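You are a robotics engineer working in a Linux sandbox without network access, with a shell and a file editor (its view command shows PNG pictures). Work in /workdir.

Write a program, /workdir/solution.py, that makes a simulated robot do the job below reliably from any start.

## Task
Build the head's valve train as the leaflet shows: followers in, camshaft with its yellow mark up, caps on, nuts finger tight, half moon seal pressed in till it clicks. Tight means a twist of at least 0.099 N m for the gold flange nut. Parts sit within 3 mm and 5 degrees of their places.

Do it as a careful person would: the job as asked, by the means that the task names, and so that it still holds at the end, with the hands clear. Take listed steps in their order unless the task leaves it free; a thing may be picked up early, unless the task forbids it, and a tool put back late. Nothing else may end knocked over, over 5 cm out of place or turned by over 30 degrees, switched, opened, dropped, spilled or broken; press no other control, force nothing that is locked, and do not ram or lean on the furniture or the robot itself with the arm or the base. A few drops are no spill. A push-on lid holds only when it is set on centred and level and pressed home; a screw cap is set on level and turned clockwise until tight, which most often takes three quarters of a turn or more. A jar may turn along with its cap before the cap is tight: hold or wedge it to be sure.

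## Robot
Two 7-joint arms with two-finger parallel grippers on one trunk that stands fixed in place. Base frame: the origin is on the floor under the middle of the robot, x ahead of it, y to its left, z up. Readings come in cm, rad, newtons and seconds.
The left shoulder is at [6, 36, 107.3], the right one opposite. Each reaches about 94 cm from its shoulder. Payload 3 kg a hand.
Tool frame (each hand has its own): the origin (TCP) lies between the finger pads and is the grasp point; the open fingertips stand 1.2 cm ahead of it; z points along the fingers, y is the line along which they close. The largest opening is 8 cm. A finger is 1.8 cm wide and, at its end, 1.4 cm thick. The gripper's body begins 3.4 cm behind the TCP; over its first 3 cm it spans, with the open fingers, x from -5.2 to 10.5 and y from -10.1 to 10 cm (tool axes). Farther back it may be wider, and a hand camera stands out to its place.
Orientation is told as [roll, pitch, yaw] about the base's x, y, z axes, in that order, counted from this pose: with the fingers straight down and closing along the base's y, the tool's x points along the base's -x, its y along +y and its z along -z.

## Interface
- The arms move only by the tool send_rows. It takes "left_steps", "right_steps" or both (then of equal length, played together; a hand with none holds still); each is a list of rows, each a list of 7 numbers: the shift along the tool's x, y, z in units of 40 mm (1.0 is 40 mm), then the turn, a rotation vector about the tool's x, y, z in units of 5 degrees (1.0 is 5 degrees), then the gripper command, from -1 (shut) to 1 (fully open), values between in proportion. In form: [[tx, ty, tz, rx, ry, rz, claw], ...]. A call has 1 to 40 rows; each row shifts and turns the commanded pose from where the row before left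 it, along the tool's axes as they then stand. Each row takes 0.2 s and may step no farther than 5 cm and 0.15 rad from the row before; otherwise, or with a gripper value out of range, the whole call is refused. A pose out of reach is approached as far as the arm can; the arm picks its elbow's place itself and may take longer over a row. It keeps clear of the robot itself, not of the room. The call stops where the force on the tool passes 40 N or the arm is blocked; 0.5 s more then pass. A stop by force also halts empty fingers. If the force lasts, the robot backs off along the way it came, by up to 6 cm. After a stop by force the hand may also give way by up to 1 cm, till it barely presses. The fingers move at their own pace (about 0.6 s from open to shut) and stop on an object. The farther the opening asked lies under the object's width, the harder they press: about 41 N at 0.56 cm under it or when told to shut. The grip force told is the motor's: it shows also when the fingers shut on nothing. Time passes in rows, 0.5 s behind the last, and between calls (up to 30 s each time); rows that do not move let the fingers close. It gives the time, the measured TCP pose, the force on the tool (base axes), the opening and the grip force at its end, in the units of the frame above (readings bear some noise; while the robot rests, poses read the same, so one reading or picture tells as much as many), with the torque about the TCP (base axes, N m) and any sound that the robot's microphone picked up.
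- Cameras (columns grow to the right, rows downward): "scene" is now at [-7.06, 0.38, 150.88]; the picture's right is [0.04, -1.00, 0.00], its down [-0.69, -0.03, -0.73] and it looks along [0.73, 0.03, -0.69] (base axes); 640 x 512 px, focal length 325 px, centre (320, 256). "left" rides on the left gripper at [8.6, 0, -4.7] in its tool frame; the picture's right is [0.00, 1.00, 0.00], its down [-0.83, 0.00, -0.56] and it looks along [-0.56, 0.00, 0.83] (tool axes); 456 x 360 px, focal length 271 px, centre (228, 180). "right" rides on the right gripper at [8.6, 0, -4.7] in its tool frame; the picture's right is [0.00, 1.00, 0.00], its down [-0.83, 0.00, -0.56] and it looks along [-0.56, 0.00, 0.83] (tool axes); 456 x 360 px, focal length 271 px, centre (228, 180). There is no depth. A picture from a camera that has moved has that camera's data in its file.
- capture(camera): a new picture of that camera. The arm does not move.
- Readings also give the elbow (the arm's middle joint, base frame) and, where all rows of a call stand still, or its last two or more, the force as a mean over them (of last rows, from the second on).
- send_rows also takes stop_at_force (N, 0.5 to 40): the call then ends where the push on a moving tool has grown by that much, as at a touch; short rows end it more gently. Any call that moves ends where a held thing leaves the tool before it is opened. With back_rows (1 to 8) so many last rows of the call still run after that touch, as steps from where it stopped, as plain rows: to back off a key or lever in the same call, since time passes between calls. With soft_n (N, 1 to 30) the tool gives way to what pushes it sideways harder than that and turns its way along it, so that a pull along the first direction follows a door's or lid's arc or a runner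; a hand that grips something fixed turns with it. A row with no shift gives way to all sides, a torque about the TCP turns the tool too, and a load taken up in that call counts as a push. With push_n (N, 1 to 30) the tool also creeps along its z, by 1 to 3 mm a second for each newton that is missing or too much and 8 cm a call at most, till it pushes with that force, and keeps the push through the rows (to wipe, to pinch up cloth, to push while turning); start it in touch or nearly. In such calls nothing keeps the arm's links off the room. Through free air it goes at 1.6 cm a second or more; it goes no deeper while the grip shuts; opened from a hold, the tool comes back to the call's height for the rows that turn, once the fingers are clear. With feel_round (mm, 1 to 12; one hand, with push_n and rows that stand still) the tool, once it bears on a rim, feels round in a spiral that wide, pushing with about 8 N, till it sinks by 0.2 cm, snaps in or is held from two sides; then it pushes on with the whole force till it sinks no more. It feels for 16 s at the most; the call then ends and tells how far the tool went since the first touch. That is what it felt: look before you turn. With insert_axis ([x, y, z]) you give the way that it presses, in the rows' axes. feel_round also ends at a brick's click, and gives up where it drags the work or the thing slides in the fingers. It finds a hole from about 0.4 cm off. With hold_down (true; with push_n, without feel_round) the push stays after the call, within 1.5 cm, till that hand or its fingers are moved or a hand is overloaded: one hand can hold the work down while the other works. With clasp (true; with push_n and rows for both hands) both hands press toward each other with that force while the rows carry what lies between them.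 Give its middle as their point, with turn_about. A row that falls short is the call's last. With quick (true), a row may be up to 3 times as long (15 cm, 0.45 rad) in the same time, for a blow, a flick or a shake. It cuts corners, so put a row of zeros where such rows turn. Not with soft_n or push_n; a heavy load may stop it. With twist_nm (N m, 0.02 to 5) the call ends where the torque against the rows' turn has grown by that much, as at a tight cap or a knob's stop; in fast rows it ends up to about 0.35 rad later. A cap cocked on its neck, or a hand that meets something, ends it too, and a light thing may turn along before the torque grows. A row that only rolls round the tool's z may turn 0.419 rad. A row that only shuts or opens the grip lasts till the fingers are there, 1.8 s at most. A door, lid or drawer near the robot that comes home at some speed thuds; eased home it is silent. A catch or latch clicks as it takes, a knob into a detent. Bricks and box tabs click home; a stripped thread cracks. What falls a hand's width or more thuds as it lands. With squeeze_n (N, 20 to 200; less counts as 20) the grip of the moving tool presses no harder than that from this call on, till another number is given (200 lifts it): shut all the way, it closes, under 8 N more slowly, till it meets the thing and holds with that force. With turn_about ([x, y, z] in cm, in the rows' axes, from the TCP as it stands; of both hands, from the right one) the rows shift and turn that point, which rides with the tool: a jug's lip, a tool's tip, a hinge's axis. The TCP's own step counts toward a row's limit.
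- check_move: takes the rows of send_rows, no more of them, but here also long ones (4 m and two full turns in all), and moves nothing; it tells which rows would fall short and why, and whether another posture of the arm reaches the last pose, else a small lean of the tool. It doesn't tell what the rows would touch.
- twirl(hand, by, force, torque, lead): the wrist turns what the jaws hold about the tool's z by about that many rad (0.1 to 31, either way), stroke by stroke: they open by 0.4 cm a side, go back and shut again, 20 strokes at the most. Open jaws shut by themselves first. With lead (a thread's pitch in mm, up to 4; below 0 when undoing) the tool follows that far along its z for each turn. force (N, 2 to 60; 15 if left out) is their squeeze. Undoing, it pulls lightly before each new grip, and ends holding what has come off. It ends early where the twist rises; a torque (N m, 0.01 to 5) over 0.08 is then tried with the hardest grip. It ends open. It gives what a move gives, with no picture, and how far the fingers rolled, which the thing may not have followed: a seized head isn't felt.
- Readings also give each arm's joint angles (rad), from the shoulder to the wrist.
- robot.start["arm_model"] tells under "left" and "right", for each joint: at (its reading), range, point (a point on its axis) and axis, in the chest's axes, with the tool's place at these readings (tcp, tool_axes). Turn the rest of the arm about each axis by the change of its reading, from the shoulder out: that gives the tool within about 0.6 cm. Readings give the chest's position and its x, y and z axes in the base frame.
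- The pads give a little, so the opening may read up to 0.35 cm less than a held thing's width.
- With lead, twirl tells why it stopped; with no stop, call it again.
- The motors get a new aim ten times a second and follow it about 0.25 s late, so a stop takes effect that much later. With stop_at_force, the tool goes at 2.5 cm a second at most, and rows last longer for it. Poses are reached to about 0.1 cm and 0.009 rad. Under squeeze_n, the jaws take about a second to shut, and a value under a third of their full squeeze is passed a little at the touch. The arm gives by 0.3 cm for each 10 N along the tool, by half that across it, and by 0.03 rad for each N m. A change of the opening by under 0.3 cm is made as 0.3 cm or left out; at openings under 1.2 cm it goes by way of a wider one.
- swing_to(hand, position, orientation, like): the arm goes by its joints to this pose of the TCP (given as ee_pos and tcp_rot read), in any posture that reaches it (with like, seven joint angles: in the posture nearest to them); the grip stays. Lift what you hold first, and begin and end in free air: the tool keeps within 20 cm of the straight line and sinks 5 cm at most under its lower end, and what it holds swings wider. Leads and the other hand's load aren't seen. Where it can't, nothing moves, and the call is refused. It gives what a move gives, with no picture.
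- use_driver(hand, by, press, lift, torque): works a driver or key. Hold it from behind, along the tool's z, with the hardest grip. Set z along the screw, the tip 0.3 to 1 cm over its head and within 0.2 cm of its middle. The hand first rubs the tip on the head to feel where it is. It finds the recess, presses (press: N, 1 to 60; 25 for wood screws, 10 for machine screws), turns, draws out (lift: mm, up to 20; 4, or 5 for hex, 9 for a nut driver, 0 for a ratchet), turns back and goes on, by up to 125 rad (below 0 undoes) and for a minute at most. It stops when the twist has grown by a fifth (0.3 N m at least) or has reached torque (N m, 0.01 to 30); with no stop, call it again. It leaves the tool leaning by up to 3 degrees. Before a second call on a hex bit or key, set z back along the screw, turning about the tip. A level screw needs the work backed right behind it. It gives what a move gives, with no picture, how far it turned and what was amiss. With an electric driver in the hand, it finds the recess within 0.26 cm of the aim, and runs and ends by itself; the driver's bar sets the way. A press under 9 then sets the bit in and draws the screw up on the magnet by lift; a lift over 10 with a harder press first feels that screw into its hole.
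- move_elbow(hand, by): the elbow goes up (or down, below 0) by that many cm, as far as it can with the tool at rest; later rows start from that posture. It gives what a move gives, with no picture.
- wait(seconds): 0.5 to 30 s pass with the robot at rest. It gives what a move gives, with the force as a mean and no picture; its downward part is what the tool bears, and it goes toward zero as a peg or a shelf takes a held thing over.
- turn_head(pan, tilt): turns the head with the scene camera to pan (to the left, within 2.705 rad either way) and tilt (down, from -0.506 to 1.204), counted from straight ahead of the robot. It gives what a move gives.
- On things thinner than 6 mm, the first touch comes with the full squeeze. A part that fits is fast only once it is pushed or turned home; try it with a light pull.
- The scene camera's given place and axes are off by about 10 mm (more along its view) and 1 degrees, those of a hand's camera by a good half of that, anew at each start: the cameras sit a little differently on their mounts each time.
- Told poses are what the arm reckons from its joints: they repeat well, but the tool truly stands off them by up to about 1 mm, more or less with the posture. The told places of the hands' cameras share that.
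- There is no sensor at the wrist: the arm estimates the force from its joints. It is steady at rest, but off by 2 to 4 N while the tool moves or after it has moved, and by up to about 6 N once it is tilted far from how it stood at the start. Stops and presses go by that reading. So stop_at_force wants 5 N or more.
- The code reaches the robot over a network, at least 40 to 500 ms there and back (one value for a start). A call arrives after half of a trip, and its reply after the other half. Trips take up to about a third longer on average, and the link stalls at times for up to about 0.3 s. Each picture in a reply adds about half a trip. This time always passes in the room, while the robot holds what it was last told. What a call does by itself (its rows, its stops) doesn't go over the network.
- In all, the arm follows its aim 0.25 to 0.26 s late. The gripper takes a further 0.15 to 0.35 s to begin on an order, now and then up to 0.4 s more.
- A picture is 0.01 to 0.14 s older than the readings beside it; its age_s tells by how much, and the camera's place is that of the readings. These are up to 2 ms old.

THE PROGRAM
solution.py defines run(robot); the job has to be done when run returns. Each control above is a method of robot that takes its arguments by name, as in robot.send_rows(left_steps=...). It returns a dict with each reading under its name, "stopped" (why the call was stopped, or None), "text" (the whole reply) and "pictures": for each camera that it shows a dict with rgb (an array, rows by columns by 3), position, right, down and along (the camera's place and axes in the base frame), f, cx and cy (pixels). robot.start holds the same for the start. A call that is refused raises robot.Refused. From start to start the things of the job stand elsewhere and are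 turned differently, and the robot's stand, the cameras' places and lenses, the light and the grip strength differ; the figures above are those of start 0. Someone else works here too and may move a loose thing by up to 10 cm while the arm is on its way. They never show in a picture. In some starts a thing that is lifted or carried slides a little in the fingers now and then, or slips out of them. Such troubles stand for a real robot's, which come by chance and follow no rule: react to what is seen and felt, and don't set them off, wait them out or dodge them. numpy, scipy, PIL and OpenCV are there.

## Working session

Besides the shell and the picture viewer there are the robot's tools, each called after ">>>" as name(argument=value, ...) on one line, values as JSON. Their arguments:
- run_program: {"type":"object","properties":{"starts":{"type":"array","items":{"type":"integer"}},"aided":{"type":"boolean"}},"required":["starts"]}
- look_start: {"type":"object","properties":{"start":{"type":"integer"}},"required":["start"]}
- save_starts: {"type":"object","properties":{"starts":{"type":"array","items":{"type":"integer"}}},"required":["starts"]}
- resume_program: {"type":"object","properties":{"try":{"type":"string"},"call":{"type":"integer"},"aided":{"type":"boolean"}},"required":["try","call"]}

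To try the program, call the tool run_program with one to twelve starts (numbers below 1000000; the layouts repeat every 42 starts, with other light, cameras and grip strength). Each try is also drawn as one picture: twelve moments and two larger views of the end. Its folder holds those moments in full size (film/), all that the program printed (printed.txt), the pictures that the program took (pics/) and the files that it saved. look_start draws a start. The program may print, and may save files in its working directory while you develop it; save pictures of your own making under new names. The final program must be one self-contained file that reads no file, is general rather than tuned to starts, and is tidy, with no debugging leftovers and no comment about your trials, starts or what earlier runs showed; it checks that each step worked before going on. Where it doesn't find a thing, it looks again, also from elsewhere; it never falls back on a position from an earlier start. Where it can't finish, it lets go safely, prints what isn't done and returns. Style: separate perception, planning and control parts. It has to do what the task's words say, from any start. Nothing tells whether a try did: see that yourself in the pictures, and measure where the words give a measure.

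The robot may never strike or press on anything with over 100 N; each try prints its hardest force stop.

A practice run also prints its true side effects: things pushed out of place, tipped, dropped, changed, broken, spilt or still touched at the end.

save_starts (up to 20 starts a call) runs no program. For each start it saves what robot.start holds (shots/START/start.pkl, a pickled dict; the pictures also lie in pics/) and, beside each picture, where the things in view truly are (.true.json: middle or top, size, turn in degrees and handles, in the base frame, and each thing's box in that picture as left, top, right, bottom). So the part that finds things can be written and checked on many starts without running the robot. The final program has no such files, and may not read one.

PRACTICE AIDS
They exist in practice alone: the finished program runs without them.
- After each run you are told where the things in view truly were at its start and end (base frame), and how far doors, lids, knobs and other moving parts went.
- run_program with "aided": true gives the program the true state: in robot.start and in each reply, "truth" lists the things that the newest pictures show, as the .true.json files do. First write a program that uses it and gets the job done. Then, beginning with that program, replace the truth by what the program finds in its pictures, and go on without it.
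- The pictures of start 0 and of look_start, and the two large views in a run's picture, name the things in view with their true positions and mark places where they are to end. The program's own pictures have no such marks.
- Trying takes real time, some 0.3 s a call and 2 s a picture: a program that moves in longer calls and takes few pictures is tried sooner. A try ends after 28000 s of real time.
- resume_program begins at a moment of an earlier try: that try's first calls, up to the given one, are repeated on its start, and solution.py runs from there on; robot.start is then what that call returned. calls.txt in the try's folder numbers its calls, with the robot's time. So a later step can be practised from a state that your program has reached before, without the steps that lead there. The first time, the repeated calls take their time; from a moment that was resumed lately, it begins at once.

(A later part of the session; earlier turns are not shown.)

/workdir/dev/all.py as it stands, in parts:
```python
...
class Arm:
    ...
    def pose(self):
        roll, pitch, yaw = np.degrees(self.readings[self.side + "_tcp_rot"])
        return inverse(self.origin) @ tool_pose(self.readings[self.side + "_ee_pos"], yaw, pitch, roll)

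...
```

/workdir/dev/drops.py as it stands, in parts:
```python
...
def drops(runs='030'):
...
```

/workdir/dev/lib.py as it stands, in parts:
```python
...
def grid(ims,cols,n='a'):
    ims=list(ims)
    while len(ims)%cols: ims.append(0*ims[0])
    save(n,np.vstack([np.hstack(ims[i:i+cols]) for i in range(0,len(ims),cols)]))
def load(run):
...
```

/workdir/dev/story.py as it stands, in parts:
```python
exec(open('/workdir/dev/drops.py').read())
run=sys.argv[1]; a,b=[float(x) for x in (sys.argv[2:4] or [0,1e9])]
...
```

```bash
cd /workdir; cat > dev/lg.sh <<'EOF'
#!/bin/bash
# lg.sh RUN t0 t1 [width]
awk -v a=$2 -v b=$3 '{s=$0; gsub(/[\[\]]/," ",s); split(s,f," "); if (f[1]+0>=a && f[1]+0<=b) print}' /workdir/runs/$1/log.txt | sed 's/  */ /g; s/ q .*//; s/; the commanded pose.*//; s/ cpu .*//; s/follower/F/g; s/camshaft/CS/g; s/\(\.[0-9]\)[0-9]\+\([ |)]\)/\1\2/g; s/-0\.0\([ )]\)/0\1/g; s/\([ (]\)0\.0\([ )]\)/\10\2/g' | grep -v -e '> grasp' -e 'newcomers' | cut -c1-${4:-190}
EOF
chmod +x dev/lg.sh; dev/lg.sh 034_start54 640 830 | grep -v -e likeness -e '> measure' | head -70
```

```text
[ 647.1] look 61 right (-18.9 12.9 0.9 | 119.9 42.1 -0.3)
[ 649.3] look 62 right (-15.4 -1.6 1.0 | 120.2 41.9 0) true CS head [-13.6 1.2 -7.96] tool [-7.2 -3.0 5.62] yaw -77.0 tilt 119
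[ 649.3] < plan [CS(-14.0 2.7 -7.8 | 13.2 0 0.0), Leg[left take(-13.0 -1.9 -7.6 | -76.8 0 30.0) leave(-0.1 -4.7 0.2 | -90.0 0 30.0) last=True w=2.2 cost=4.43]]
[ 667.3] #257 left 8 {'stop_at_force': 9} (-13.1 -1.9 -6.0 | -76.8 0.1 29.9) gap 3.5 F [-1.8, 1.6, 0.4] | row 5 (left hand): TOUCH
[ 668.7] PRINT something is in the way at the CS
[ 668.7] DROP CS near [-13.0 -1.9 -2.98]
[ 668.7] > recover CS [-13.0 -1.9 -2.98] []
[ 671.9] look 63 left (-20.4 -10.1 5.7 | -119.9 42.0 0.3)
[ 671.9] > inspect CS [-13.7 1.3 -7.89]
[ 692.3] look 64 left (-18.7 -7.3 6.9 | -119.9 42.0 0.3)
[ 698.8] look 65 left (-8.5 9.9 6.9 | 59.9 41.7 0.1)
[ 711.8] look 66 right (-22.3 6.2 6.8 | 150.1 42.0 0.3)
[ 719.0] look 67 right (-8.6 -7.4 6.9 | -59.9 41.8 0)
[ 725.5] look 68 right (-18.6 10.0 6.9 | 120.0 42.0 0.1)
[ 725.5] IDENT CS [-13.7 1.3 -7.89] [64, 65, 66, 67, 68] -> [-13.7 1.3 -8. ] tilt 0 TRUE ['[-13.6 1.2 -7.96] tilt 120']
[ 725.5] < inspect [1.233, CS(-14.0 2.7 -8.0 | 13.2 0 0.0)]
[ 725.5] < plan [CS(-14.0 2.7 -8.0 | 13.2 0 0.0), Leg[right take(-13.0 -1.9 -7.7 | 103.2 0 -30.0) leave(-0.1 -4.7 0.2 | 90.0 0 -30.0) last=True w=2.2 cost=11.19]]
[ 757.2] look 69 right (-18.8 12.9 1.0 | 120.0 42.0 0.1)
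[ 759.3] look 70 right (-15.4 -1.6 0.9 | 120.0 42.0 0.1) true CS head [-13.6 1.2 -7.96] tool [-7.1 -3.0 5.55] yaw -77.0 tilt 120
[ 759.3] < plan [CS(-14.0 2.7 -7.8 | 13.1 0 0.0), Leg[right take(-13.0 -1.9 -7.6 | 103.1 0 -30.0) leave(-0.1 -4.7 0.2 | 90.0 0 -30.0) last=True w=2.2 cost=11.06]]
[ 766.6] #278 right 8 {'stop_at_force': 9} (-13.0 -1.9 -7.6 | 103.3 0.1 -30.2) gap 3.4 F [-0.1, 0.4, 0.4] | 
[ 768.1] #279 right 3 {'squeeze_n': 60} (-13.1 -1.9 -7.6 | 103.1 0.1 -30.2) gap 2.1 F [-0.9, 0.2, 0.3] | 
[ 768.1] < grasp (-4.7 0 0.2 | -90.0 -30.0 -180.0)
[ 768.1] look 71 right (-13.1 -1.9 -7.6 | 103.1 0.1 -30.2) true CS head [-13.6 1.2 -7.96] tool [-3.2 0 0.35] yaw -77.0 tilt 120
[ 768.1] < seen [(-4.7 0 0.1 | -91.1 -30.0 -177.8), 0.285]
[ 770.0] > insert hold(-4.7 0 0.2 | -90.0 -30.0 -180.0) (0 0.0 0 | 0 0 0)
[ 774.8] look 72 right (-0.2 -4.8 8.7 | 90.1 -0.2 -30.0) true CS head [0 -1.5 8.44] tool [-3.3 0 0.37] yaw -90.0 tilt 120
[ 774.8] < seen [(-4.7 0 0.1 | -91.0 -30.0 -178.0), 0.297]
[ 774.8] < seen [(-4.7 0 0.1 | -91.0 -30.0 -178.0), 0.296]
[ 774.8] < seen [(-4.7 0 0.1 | -91.1 -30.0 -177.9), 0.297]
[ 779.5] #285 right 12 {'stop_at_force': 12} (-0.1 -4.7 3.2 | 90.0 0.1 -30.0) gap 2.1 F [0.7, 0.8, -6.7] | 
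[ 779.5] look 73 right (-0.1 -4.7 3.2 | 90.0 0.1 -30.0) true CS head [ 0 -1.4 2.94] tool [-3.3 0 0.37] yaw -90.0 tilt 120
[ 779.5] < seen [(-4.7 0 0.1 | -90.9 -30.0 -178.3), 0.279]
[ 779.5] < seen [(-4.7 0 0.1 | -90.9 -30.0 -178.3), 0.278]
[ 779.5] < seen [(-4.7 0 0.1 | -90.9 -30.0 -178.2), 0.281]
[ 784.3] #288 right 13 {'stop_at_force': 12} (-0.2 -4.8 0.3 | 90.0 -0.2 -30.3) gap 2.1 F [2.2, -1.5, 5.0] | 
[ 788.5] > true_up CS(0 0.0 0 | 0 0 0)
[ 791.5] look 74 right (-3.9 -6.5 7.1 | 119.9 41.7 -0.1) true CS head [ 0 -1.5 0.04] tool [-6.5 -6.0 3.71] yaw -90.0 tilt 119
[ 791.5] mark (0 0.0 0 | -0.1 0 0.0) None
[ 798.4] #295 right 8 {'stop_at_force': 9} (0 -4.7 0.2 | 90.0 -0.3 -0.1) gap 3.4 F [0.1, -0.7, 1.6] | 
[ 799.8] #296 right 3 {'squeeze_n': 60} (0 -4.7 0.2 | 90.1 -0.2 -0.1) gap 2.1 F [1.0, -2.4, 3.5] | 
[ 799.8] < grasp (-4.7 0 0.2 | -90.0 -25.0 -180.0)
[ 807.8] look 75 right (-3.9 -6.6 7.0 | 120.0 42.2 0) true CS head [ 0 -1.4 0.04] tool [-6.5 -6.0 3.46] yaw -90.0 tilt 119
[ 807.8] mark (0 0.1 0 | 0.2 0 0.0) None
[ 814.7] #304 right 8 {'stop_at_force': 9} (0 -4.7 0.2 | 89.8 0 -0.1) gap 3.4 F [0.8, 1.4, 1.9] | 
[ 816.2] #305 right 3 {'squeeze_n': 60} (0 -4.8 0.3 | 89.9 0.1 0) gap 2.1 F [4.3, 1.8, 2.0] | 
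[ 816.2] < grasp (-4.8 0 0.3 | -90.0 -25.0 -180.0)
[ 824.4] look 76 right (-3.9 -6.6 7.0 | 119.7 42.0 -0.1) true CS head [ 0 -1.4 0.04] tool [-6.5 -6.0 3.5 ] yaw -90.0 tilt 119
[ 824.4] mark (0 0 0.0 | 0.2 0 0.0) None
```

```bash
cd /workdir; dev/lg.sh 034_start54 520 647 | grep -v -e likeness -e '> measure' | head -32; cat > /tmp/v1.py <<'EOF'
exec(open('/workdir/dev/drops.py').read())
L=load('034_start54'); V=L['V']
grid([cv2.putText(255*(V[i].rgb/255)**.7,str(i),(5,20),0,.6,(0,255,0),2) for i in (50,62,71,74,75,76)],3)
EOF
python /tmp/v1.py
```

```text
[ 520.9] look 51 left (0 12.2 0.6 | -89.8 -7.9 -0.2) true F head [0 12.3 -0.4 ] tool [ 0.2 0 1.07] yaw -140.0 tilt 0
[ 520.9] < seen [(0.3 0 2.2 | 180.0 -7.4 180.0), 0.474]
[ 520.9] < seen [(0.3 0 2.2 | 180.0 -7.9 180.0), 0.468]
[ 520.9] < seen [(0.3 0 2.2 | 180.0 -7.3 180.0), 0.471]
[ 524.2] #218 left 7 {'stop_at_force': 6} (0 12.2 -0.9 | -89.8 -7.9 -0.2) gap 2.9 F [1.3, 1.2, -0.9] | 
[ 527.5] > feel_seat F(0 12.3 -4.3 | -90.0 0 0.0)
[ 530.3] #221 left 3 {'squeeze_n': 20} (0 12.2 3.6 | -90.0 -7.9 0.2) gap 0 F [1.4, 0.8, -0.3] | 
[ 532.7] > press (0 12.3 -0.6 | 90.0 0 180.0) [1.850, -0.700] 7
[ 539.0] #224 left 27 {'stop_at_force': 7} (0 12.3 -0.5 | -90.0 0 -0.1) gap 0 F [1.0, 1.8, 1.4] | row 22 (left hand): TOUCH
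[ 540.2] < press 0.035
[ 540.2] SNAP 6 call 225
[ 540.2] > fit CS (0 0.0 0 | 0 0.0 0)
[ 540.2] < plan [CS(-15.1 1.9 -7.7 | 5.7 0 0.0), Leg[left take(-14.7 -2.7 -7.5 | -84.3 0 25.0) leave(-0.1 -4.7 0.2 | -90.0 0 25.0) last=True w=2.2 cost=3.18]]
[ 544.6] look 52 left (-19.6 -2.3 1.2 | -119.9 42.1 0.1) true CS head [-14.9 0.6 -7.9 ] tool [-2.4 2.6 10.1 ] yaw -84.0 tilt 0
[ 546.8] look 53 left (-21.2 -14.2 1.2 | -149.9 42.1 0.1)
[ 546.8] < plan [CS(-15.0 1.9 -7.8 | 5.9 3.0 0), Leg[left take(-14.7 -2.7 -7.6 | -84.1 0 27.0) leave(-0.1 -4.7 0.2 | -90.0 0 30.0) last=True w=2.2 cost=4.35]]
[ 554.5] #232 left 8 {'stop_at_force': 9} (-14.7 -2.8 -7.6 | -84.1 0 27.0) gap 3.5 F [0.4, 0.3, 0.7] | 
[ 556.0] #233 left 3 {'squeeze_n': 60} (-14.7 -2.8 -7.6 | -84.1 0 27.0) gap 2.1 F [0.7, 0.3, 1.0] | 
[ 556.0] < grasp (4.7 0 0.3 | 90.0 -30.0 180.0)
[ 556.0] look 54 left (-14.7 -2.8 -7.6 | -84.1 0 27.0) true CS head [-14.9 0.6 -7.9 ] tool [3.4 0 0.34] yaw -84.0 tilt 0
[ 556.0] < seen [(4.7 0 0.3 | 90.4 -30.0 179.1), 0.429]
[ 557.9] > insert hold(4.7 0 0.3 | 90.0 -30.0 180.0) (0 0.0 0 | 0 0.0 0)
[ 559.2] #236 left 21 {} (-14.7 -2.7 -0.3 | -84.1 0.3 26.9) gap 0 F [0.5, 1.0, -0.2] | row 4 (left hand): the held thing left the tool
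[ 559.2] PRINT the part left the fingers
[ 559.2] DROP CS near [-14.7 -2.7 -0.3 ]
[ 559.2] > recover CS [-14.7 -2.7 -0.3 ] []
[ 561.8] look 55 left (-20.3 -10.1 5.7 | -120.0 42.0 0.1)
[ 561.8] > inspect CS [-13.7 1.2 -7.85]
[ 582.1] look 56 left (-18.7 -7.3 6.9 | -120.0 42.0 0.2)
[ 588.5] look 57 left (-8.7 10.0 7.0 | 60.0 41.9 -0.2)
[ 601.8] look 58 right (-22.5 6.3 6.9 | 150.0 42.1 -0.1)
[ 609.0] look 59 right (-8.7 -7.3 6.9 | -60.1 42.1 -0.2)
```

View /workdir/view/a.png

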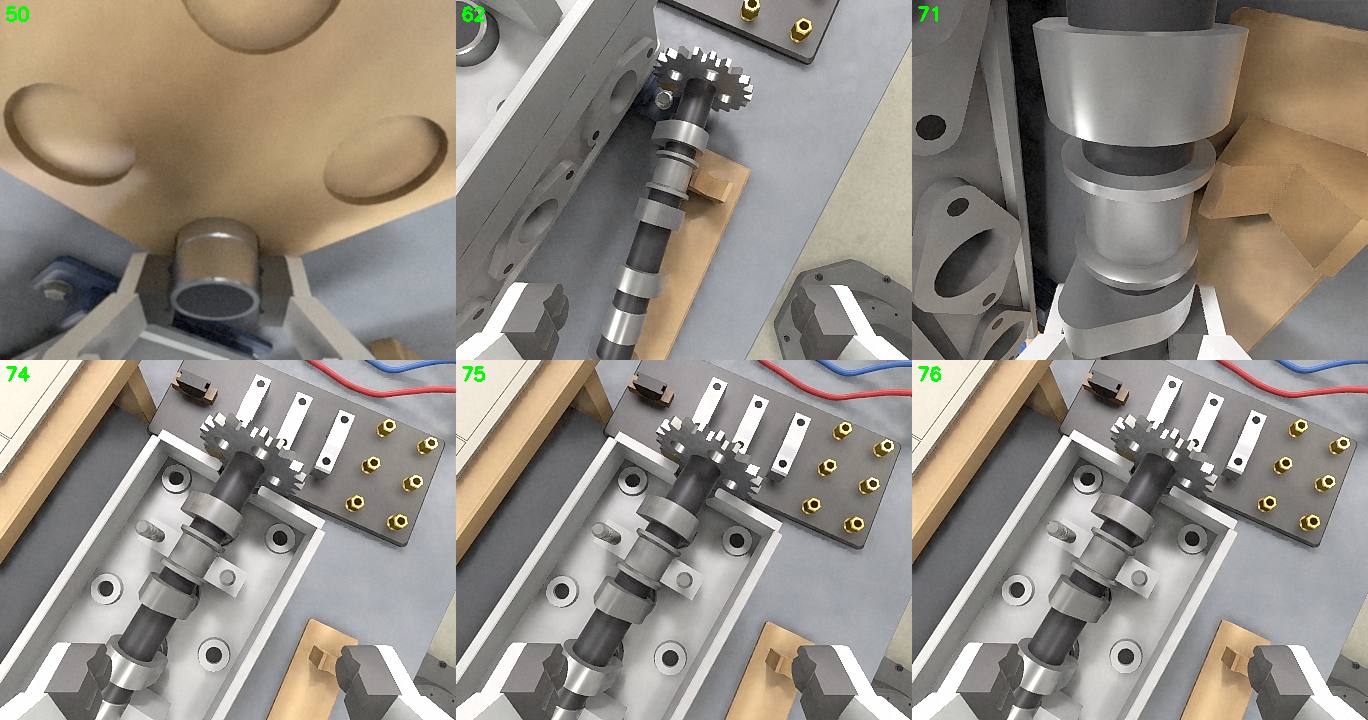

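```bash
cd /workdir; dev/lg.sh 034_start68 640 830 | grep -e plan -e PRINT -e inspect -e 'fit ' | head; grep -h 'newcomers \[cap' runs/034_start68/log.txt | head -2 | cut -c1-250; python dev/plan_test.py 26 v | grep cap | cut -c1-200
```

```text
[ 643.8] < plan [cap(-6.6 -23.0 -11.1 | 89.9 0 0.0), Leg[right take(-6.6 -23.0 -8.5 | 89.9 -11.0 0) leave(0 0.0 3.7 | 0 -11.0 0) last=True w=1.6 cost=0.46]]
[ 683.3] > fit cap (0 9.6 0 | 0 0.0 0)
[ 683.3] < plan [cap(-2.3 -23.0 -11.0 | 89.6 0 0.0), Leg[right take(-2.3 -23.0 -8.3 | 89.6 -23.0 0) leave(0 9.6 3.8 | 0 -23.0 0) last=True w=1.6 cost=2.27]]
[ 697.9] < plan [cap(-2.1 -23.1 -11.1 | 89.9 0 0.0), Leg[right take(-2.1 -23.1 -8.4 | 89.9 -23.0 0) leave(0 9.6 3.8 | 0 -23.0 0) last=True w=1.6 cost=2.32]]
[ 749.0] > fit cap (0 -9.6 0 | 0 0.0 0)
[ 749.0] < plan [cap(2.3 -23.0 -11.0 | 89.7 0 0.0), Leg[right take(2.3 -23.0 -8.5 | 89.7 0 0) leave(0 -9.6 3.6 | 0 0 0) last=True w=1.6 cost=0.95]]
[ 769.5] PRINT no way to bring the cap to its place
[ 788.2] > inspect cap [ 2.3 -22.9 -10.1 ]
[ 819.1] < inspect [1.623, cap(2.5 -23.0 -11.2 | 90.1 0 0.0)]
[ 819.1] PRINT no way to bring the cap to its place
[  113.1]    < newcomers [cap(-6.85 -23.00 -11.29 | 90.1 0.0 0.0), cap(-2.31 -23.02 -11.07 | 89.6 0.0 0.0), cap(2.31 -23.04 -11.09 | 89.7 0.0 0.0)] cpu 1.7
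[  788.2]      < newcomers [cap(2.34 -22.97 -11.16 | 89.8 0.0 0.0)] cpu 1.6
cap right (-6.7 -23.0|90 -11 0) (0.0 0.0|0 -11 0) True 0.46 [59.6 69.2] 1.6
cap right (-2.1 -23.0|90 -23 0) (0.0 9.6|0 -23 0) True 2.39 [64.  70.9] 1.6
cap right (2.5 -25.2|90 -0 0) (-1.2 -36.0|0 -0 0) False 1.68 [68.9 64.8] 1.6
cap right (1.0 -36.0|0 -0 0) (0.0 -9.6|0 -0 0) True 0.22 [66.8 69. ] 1.6
26 fol r2.6d1.3 l3.3> r1.1 l4.4> r2.5d1.3 l5.2d1.7 l3.5d1.3 l0.8 | cam l6.3 | cap r0.5 r2.4 r1.7~(2.5 -25.2|90 -0 0)(-1.2 -36.0|0 -0 0)>T r0.2 | nut r0.2[r0/240] r1.0[r-20/60] l0.6[l0/240] l2.7[l-10/1
```

```bash
cd /workdir && wc -l dev/src/*.py && cat dev/build.sh && ls dev runs | head -150
```

```text
  155 dev/src/a_geometry.py
  169 dev/src/b_things.py
  121 dev/src/c_perception.py
  315 dev/src/d_finding.py
  463 dev/src/e_planning.py
  153 dev/src/f_control.py
  625 dev/src/g_job.py
 2001 total
#!/bin/bash
# usage: build.sh [final | extra.py ...]
cd /workdir
if [ "$1" = final ]; then cat dev/src/*.py > solution.py; else cat dev/src/*.py dev/debug.py "$@" > solution.py; fi
python -c "import ast;ast.parse(open('/workdir/solution.py').read())" && wc -l solution.py
dev:
Q.pkl
all.py
ba0.py
base.py
base2.py
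brief.sh
build.sh
debug.py
drops.py
e1.py
e10.py
e11.py
e12.py
e13.py
e14.py
e2.py
e3.py
e4.py
e5.py
e6.py
e7.py
e8.py
e9.py
ed.py
lg.sh
lib.py
meas.py
mont.py
pairs.py
plan_test.py
resume.py
sheet.py
show.py
slides.py
src
src_028
src_029
src_032
story.py
tools.py
x_data.py
x_drop.py
x_fol.py
x_force.py
x_ident.py
x_prep.py
x_skip.py
x_wrist.py

runs:
002_start1
005_start0
006_start0
007_start0
008_start0
009_start0
010_start0
011_start0
012_start0
013_start0
014_start0
015_start0
016_start0
017_start0
018_start0
019_start0
020_start0
021_start0
022_start0
022_start16
022_start20
022_start7
023_start0
023_start14
023_start16
023_start20
023_start3
023_start7
024_start0
025_start0
025_start14
025_start16
025_start5
026_start0
026_start14
026_start16
026_start5
027_start0
027_start14
027_start3
028_start1
028_start14
028_start16
028_start20
028_start21
028_start26
028_start3
028_start5
028_start6
028_start7
029_start1
029_start14
029_start16
029_start20
029_start26
029_start28
029_start3
029_start5
029_start6
030_start0
030_start1
030_start14
030_start16
030_start21
030_start7
031_start0
031_start1
031_start14
031_start16
031_start21
031_start7
032_start0
032_start1
032_start14
032_start20
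032_start21
033_start45
033_start47
033_start48
033_start62
034_start44
034_start49
034_start50
034_start53
034_start54
034_start56
034_start58
034_start63
034_start65
034_start68
034_start70
034_start82
```

```bash
cd /workdir && cat dev/src/a_geometry.py dev/src/b_things.py
```

```text
"""Builds the valve train of a cylinder head with two arms.

The order is the leaflet's: followers, camshaft, caps, nuts, half moon seal.
Lengths are in cm, angles in degrees and forces in N; a pose is a 4 x 4 matrix.

The file has five parts: geometry, perception, planning, control and the job.
"""
import itertools
from contextlib import suppress
from dataclasses import dataclass, replace

import cv2
import numpy as np
from scipy.ndimage import gaussian_filter1d, map_coordinates
from scipy.optimize import least_squares
from scipy.spatial.transform import Rotation


class Trouble(Exception):
    """A step did not work out; the caller may try it again."""


# ============================================================================
# Geometry: poses, and the shapes of the head, the parts and the hand
# ============================================================================

def shift(x=0.0, y=0.0, z=0.0):
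    pose = np.eye(4)
    pose[:3, 3] = x, y, z
    return pose


def spin(x=0.0, y=0.0, z=0.0):
    """The pose turned by a rotation vector."""
    pose = np.eye(4)
    pose[:3, :3] = Rotation.from_rotvec([x, y, z], degrees=True).as_matrix()
    return pose


def inverse(pose):
    return np.linalg.inv(pose)


def apply(pose, points):
    return np.asarray(points, float) @ pose[:3, :3].T + pose[:3, 3]


def wrap(angle):
    return (angle + 180) % 360 - 180


def yaw_of(pose):
    return np.degrees(np.arctan2(pose[1, 0], pose[0, 0]))


def angle_between(a, b):
    return np.degrees(np.arccos(np.clip(a @ b / np.linalg.norm(a) / np.linalg.norm(b), -1, 1)))


def sin(angle):
    return np.sin(np.radians(angle))


def cos(angle):
    return np.cos(np.radians(angle))


FINGERS_DOWN = spin(y=180)


def tool_pose(position, yaw=0.0, pitch=0.0, roll=0.0):
    """A positive pitch leans the wrist away from the camera's side."""
    return shift(*position) @ spin(z=yaw) @ spin(y=pitch) @ spin(x=roll) @ FINGERS_DOWN


def arc(radius, start=0, end=360, count=24):
    angles = np.linspace(start, end, count, endpoint=end - start < 360)
    return radius * np.c_[cos(angles), sin(angles)]


class Prism:
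    """An anticlockwise outline drawn out from low to high along the last of its axes."""

    GRAIN = 0.04

    def __init__(self, outline, low, high, axes="xyz"):
        self.outline, self.low, self.high = np.array(outline, float), low, high
        self.axes = np.eye(3)[["xyz".index(axis) for axis in axes]]
        self.corner = self.outline.min(0) - 2 * self.GRAIN
        cells = np.round((self.outline - self.corner) / self.GRAIN).astype(np.int32)
        mask = cv2.fillPoly(np.zeros(cells.max(0)[::-1] + 3, np.uint8), [cells], 1)
        self.mask = cv2.erode(mask, np.ones((3, 3), np.uint8)).T > 0

    @property
    def corners(self):
        return np.array([[*corner, level] for corner in self.outline for level in (self.low, self.high)]) @ self.axes

    def contains(self, points):
        local = points @ self.axes.T
        cells = np.round((local[..., :2] - self.corner) / self.GRAIN).astype(int)
        cells = np.clip(cells, 0, np.array(self.mask.shape) - 1)
        between = (local[..., 2] > self.low + self.GRAIN) & (local[..., 2] < self.high - self.GRAIN)
        return between & self.mask[cells[..., 0], cells[..., 1]]

    def edges(self, spacing):
        """Rows of point, tangent, normal (only where the surface is round) and dark side."""
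        rows, none = [], np.zeros(3)
        sides = np.roll(self.outline, -1, 0) - self.outline
        normals = sides[:, ::-1] * [1, -1] / np.linalg.norm(sides, axis=1)[:, None]
        for corner, side, normal, before in zip(self.outline, sides, normals, np.roll(normals, 1, 0)):
            for share, level in itertools.product(shares(np.linalg.norm(side), spacing), (self.low, self.high)):
                rows.append([[*corner + share * side, level], [-normal[1], normal[0], 0], none, none])
            rounded = [*(normal + before) / 2, 0] if angle_between(normal, before) < 25 else none
            for share in shares(self.high - self.low, spacing):
                rows.append([[*corner, self.low + share * (self.high - self.low)], [0, 0, 1], rounded, none])
        return np.array(rows, float) @ self.axes


def shares(length, spacing):
    count = max(1, round(length / spacing))
    return (np.arange(count) + 0.5) / count


def dark_disc(centre, radius, count=24):
    """Edge rows of a hole or a dark face that looks along z."""
    outward = np.c_[arc(1, count=count), np.zeros(count)]
    return np.stack([centre + radius * outward, np.cross([0, 0, 1], outward), 0 * outward, -outward], 1)


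class Shape:
    """A part as the cameras see it: the edges of some prisms, and its dark discs."""

    def __init__(self, prisms, discs=(), spacing=0.25):
        self.prisms = prisms
        self.rows = np.concatenate([prism.edges(spacing) for prism in prisms] + list(discs))
        self.centre = (self.points.min(0) + self.points.max(0)) / 2
        self.radius = np.linalg.norm(self.points - self.centre, axis=1).max()

    @property
    def points(self):
        return self.rows[:, 0]

    @property
    def height(self):
        return max(prism.corners[:, 2].max() for prism in self.prisms)

    def seen_from(self, eye):
        """The edge rows that show from a point of the part's own frame."""
        sight = eye - self.points
        sight /= np.linalg.norm(sight, axis=1)[:, None]
        shows = np.abs(np.sum(self.rows[:, 2] * sight, 1)) < sin(7.5)
        shows &= np.abs(np.sum(self.rows[:, 1] * sight, 1)) < cos(20)
        rays = self.points[shows, None] + np.geomspace(0.1, 6, 24)[:, None] * sight[shows, None]
        hidden = np.any([prism.contains(rays).any(1) for prism in self.prisms], 0)
        return self.rows[shows][~hidden]


# The head's frame lies on the camshaft's axis at the middle bearing, with z up,
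# y toward the seal's end and x across, away from the robot.
BORES = (-12.3, -6.9, -2.7, 2.7, 6.9, 12.3)
BEARINGS = (0.0, 9.6, -9.6)
STUD_X, STUD_TOP = 2.4, 3.1
NOTCH_Y = 15.2
BENCH_Z, FLOOR_Z = -12.05, -2.55
BOLT_HOLES = np.array([[x, y, -2.25] for x in (-4.2, 4.2) for y in (-13.7, -4.8, 4.8, 13.7)])
BOLT_HOLE_RADIUS = 0.46

# Obstacles are blocks of (middle x, middle y, half x, half y, top) in their owner's frame.
HEAD_BLOCKS = (
    [(0, 0, 6.2, 15.4, FLOOR_Z), (0, 0, 7.4, 14, FLOOR_Z)]
    + [(x, y, 1.05, 1.05, z) for x, y, z in BOLT_HOLES]
    + [(side * 5.85, 0, 0.35, 15.4, 0) for side in (-1, 1)]
    + [(0, side * NOTCH_Y, 6.2, 0.3, 0) for side in (-1, 1)]
    + [(0, side * 11.3, 9.3, 2.0, BENCH_Z + 2.5) for side in (-1, 1)]
    + [(0, y, 3.35, 0.8, 0) for y in BEARINGS]
    + [(x, y, 0.4, 0.4, STUD_TOP) for x in (-STUD_X, STUD_X) for y in BEARINGS])
LEAFLET_BLOCKS = [(22.7 + step, 0, 10, 22.8, 1.6 * step - 2.9) for step in range(18)]
RACK_POSE, RACK_BLOCKS = shift(-4.4, 36.8) @ spin(z=8), [(37, 16.5, 38, 17.5, 16.5)]
IGNITION_BLOCKS = [(0, -73, 25, 20, 5), (35, -65, 20, 20, 18), (-17.2, -43, 1.5, 6.5, -7.5), (13.5, -43, 1.5, 6.5, -7.5)]
FIXED_BLOCKS = HEAD_BLOCKS + LEAFLET_BLOCKS + IGNITION_BLOCKS
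REST_PLATE = -3.3
REST_BLOCKS = [(0, 0, 3.6, 13.5, REST_PLATE), (0, 9.6, 2.6, 1, 0), (0, -9.6, 2.6, 1, 0)]

SPROCKET_Y, MARK_RADIUS = -16.45, 3.1


@dataclass(eq=False)
class Kind:
    """A sort of part. Its frame has the axes of the head's when it is built in.

    It looks the same after a turn by symmetry about its z. Fallen, it lies with one of the tilts about its x.
    """

    name: str
    shape: Shape
    symmetry: int
    tilts: tuple = (0, 90, 180)


def follower_shape():
    return Shape([Prism(arc(1.48), 0, 2.55)], [dark_disc([0, 0, 2.6], 1.215, 48)])


def camshaft_shape():
    stretches = [(1.1, SPROCKET_Y, 14.0), (3.1, SPROCKET_Y - 0.35, SPROCKET_Y + 0.35)]
    stretches += [(1.2, y - 0.9, y + 0.9) for y in BEARINGS]
    stretches += [(1.6, y - 0.7, y + 0.7) for y in BORES]
    stretches += [(1.55, y - 0.15, y + 0.15) for y in (-8.45, -10.75)]
    return Shape([Prism(arc(radius), low, high, "zxy") for radius, low, high in stretches], spacing=0.4)


def cap_shape():
    back = [(3.35, 0), (3.35, 1.9), (1.7, 2), (0.8, 2.12), (-0.8, 2.12), (-1.7, 2), (-3.35, 1.9), (-3.35, 0)]
    body = Prism(np.vstack([back, arc(1.2, 180, 0, 12)]), -0.8, 0.8, "xzy")
    return Shape([body], [dark_disc([x, 0, z], 0.42) for x in (-STUD_X, STUD_X) for z in (0, 2)])


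def nut_shape():
    prisms = [Prism(arc(0.75, count=6), 0.15, 1.05), Prism(arc(0.78), 0, 0.15)]
    return Shape(prisms, [dark_disc([0, 0, z], 0.38) for z in (0, 1.1)], spacing=0.12)


def seal_shape(cradled=False):
    layers = [(1.67, -0.66, -0.35), (1.4, -0.55, 0.55), (1.67, 0.35, 0.66)]
    prisms = [Prism(arc(radius, 180, 360, 13), low, high, "xzy") for radius, low, high in layers]
    if cradled:
        block = [(-2.42, -0.84), (-2.42, -1.75), (2.42, -1.75), (2.42, -0.84)]
        prisms.append(Prism(np.vstack([block, arc(1.67, 330, 210, 9)]), -0.7, 0.7, "xzy"))
    shape = Shape(prisms, spacing=0.15)
    flush = np.all(np.abs(shape.points) < [1.38, 0.6, 0.01], 1) | (np.abs(np.abs(shape.points[:, 1]) - 0.55) < 1e-6)
    shape.rows = shape.rows[~flush]
    return shape


FOLLOWER = Kind("follower", follower_shape(), 10, (0, 25, 48, 70, 90, 110, 132, 155, 180))
CAMSHAFT = Kind("camshaft", camshaft_shape(), 360, (0,))
CAP = Kind("cap", cap_shape(), 180)
NUT = Kind("nut", nut_shape(), 60)
SEAL = Kind("seal", seal_shape(), 180)
CRADLED_SEAL = seal_shape(cradled=True)


@dataclass(eq=False)
class Part:
    """One part. It has a seat once it is in one, and is fitted when that has been checked."""

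    kind: Kind
    pose: np.ndarray
    cradled: bool = False
    seat: np.ndarray = None
    fitted: bool = False

    @property
    def shape(self):
        return CRADLED_SEAL if self.cradled else self.kind.shape

    @property
    def centre(self):
        return apply(self.pose, self.shape.centre)

    @property
    def foot(self):
        return apply(self.pose, self.shape.points)[:, 2].min()

    @property
    def core(self):
        """Points well inside the part."""
        return apply(self.pose, self.shape.centre + 0.7 * (self.shape.points[::5] - self.shape.centre))

    @property
    def upright(self):
        return self.kind is CAMSHAFT or self.pose[2, 2] > cos(12)

    @property
    def over_seat(self):
        return self.pose[2, 3] - self.seat[2, 3]

    @property
    def in_head(self):
        return np.all(np.abs(self.centre[:2]) < [7, 16]) and self.centre[2] > FLOOR_Z - 2

    def at(self, pose):
        return replace(self, pose=pose)

    def overlaps(self, other):
        if np.linalg.norm(self.centre - other.centre) > self.shape.radius + other.shape.radius:
            return False
        core = apply(inverse(other.pose), self.core)
        return np.any([prism.contains(core) for prism in other.shape.prisms], 0).mean() > 0.1

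    def resting(self, x, y, level, yaw=0.0):
        """The part turned by a yaw and set on a level surface with its middle over x, y."""
        turned = self.at(spin(z=yaw) @ self.pose)
        return self.at(shift(x - turned.centre[0], y - turned.centre[1], level - turned.foot) @ turned.pose)


def box_points(x, y, z, spacing=0.9):
    """Points on the faces of a box that is given by its three spans."""
    ticks = [np.linspace(low, high, int(np.ceil(abs(high - low) / spacing)) + 1) for low, high in (x, y, z)]
    points = np.stack(np.meshgrid(*ticks), -1).reshape(-1, 3)
    return points[np.any((points == [x[0], y[0], z[0]]) | (points == [x[1], y[1], z[1]]), 1)]


# The hand in its tool frame: body, rear tab, camera and wrist.
CAMERA_MOUNT = shift(8.6, 0, -4.7) @ spin(y=-34.17) @ spin(z=90)
HAND_BODY = np.vstack([
    box_points((-1.95, 1.95), (-10.1, 10.1), (-7, -3.4), 1.0),
    box_points((-3.1, 3.1), (-10.1, 10.1), (-11, -7), 2.1),
    box_points((-5.2, -3.1), (-1.8, 1.8), (-7, -4.5)),
    box_points((2, 9.5), (-1.8, 1.8), (-6, -4.7)),
    box_points((9.5, 10.8), (-1.8, 1.8), (-8, -6)),
    box_points((-4.8, 4.8), (-9.5, 9.5), (-15, -11), 2.4),
    box_points((-4.8, 4.8), (-4.8, 4.8), (-28, -15), 2.4)])
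WRIST_BACK, WRIST_OFFSET = 20.7, 8.8

# The forearm's end round the wrist, with x away from the shoulder and y toward the other arm.
FOREARM_END = box_points((-14, 6), (-6, 14), (-6, 6), 3.4)


def finger_points(opening):
    finger = np.vstack([box_points((-0.9, 0.9), (0, 1.4), (-0.6, 1.2)),
                        box_points((-1.1, 1.1), (0, 2.0), (-1.8, -0.9)),
                        box_points((-1.1, 1.1), (0, 2.7), (-3.4, -2.2))]) + [0, opening / 2, 0]
    return np.vstack([finger, finger * [1, -1, 1]])
```

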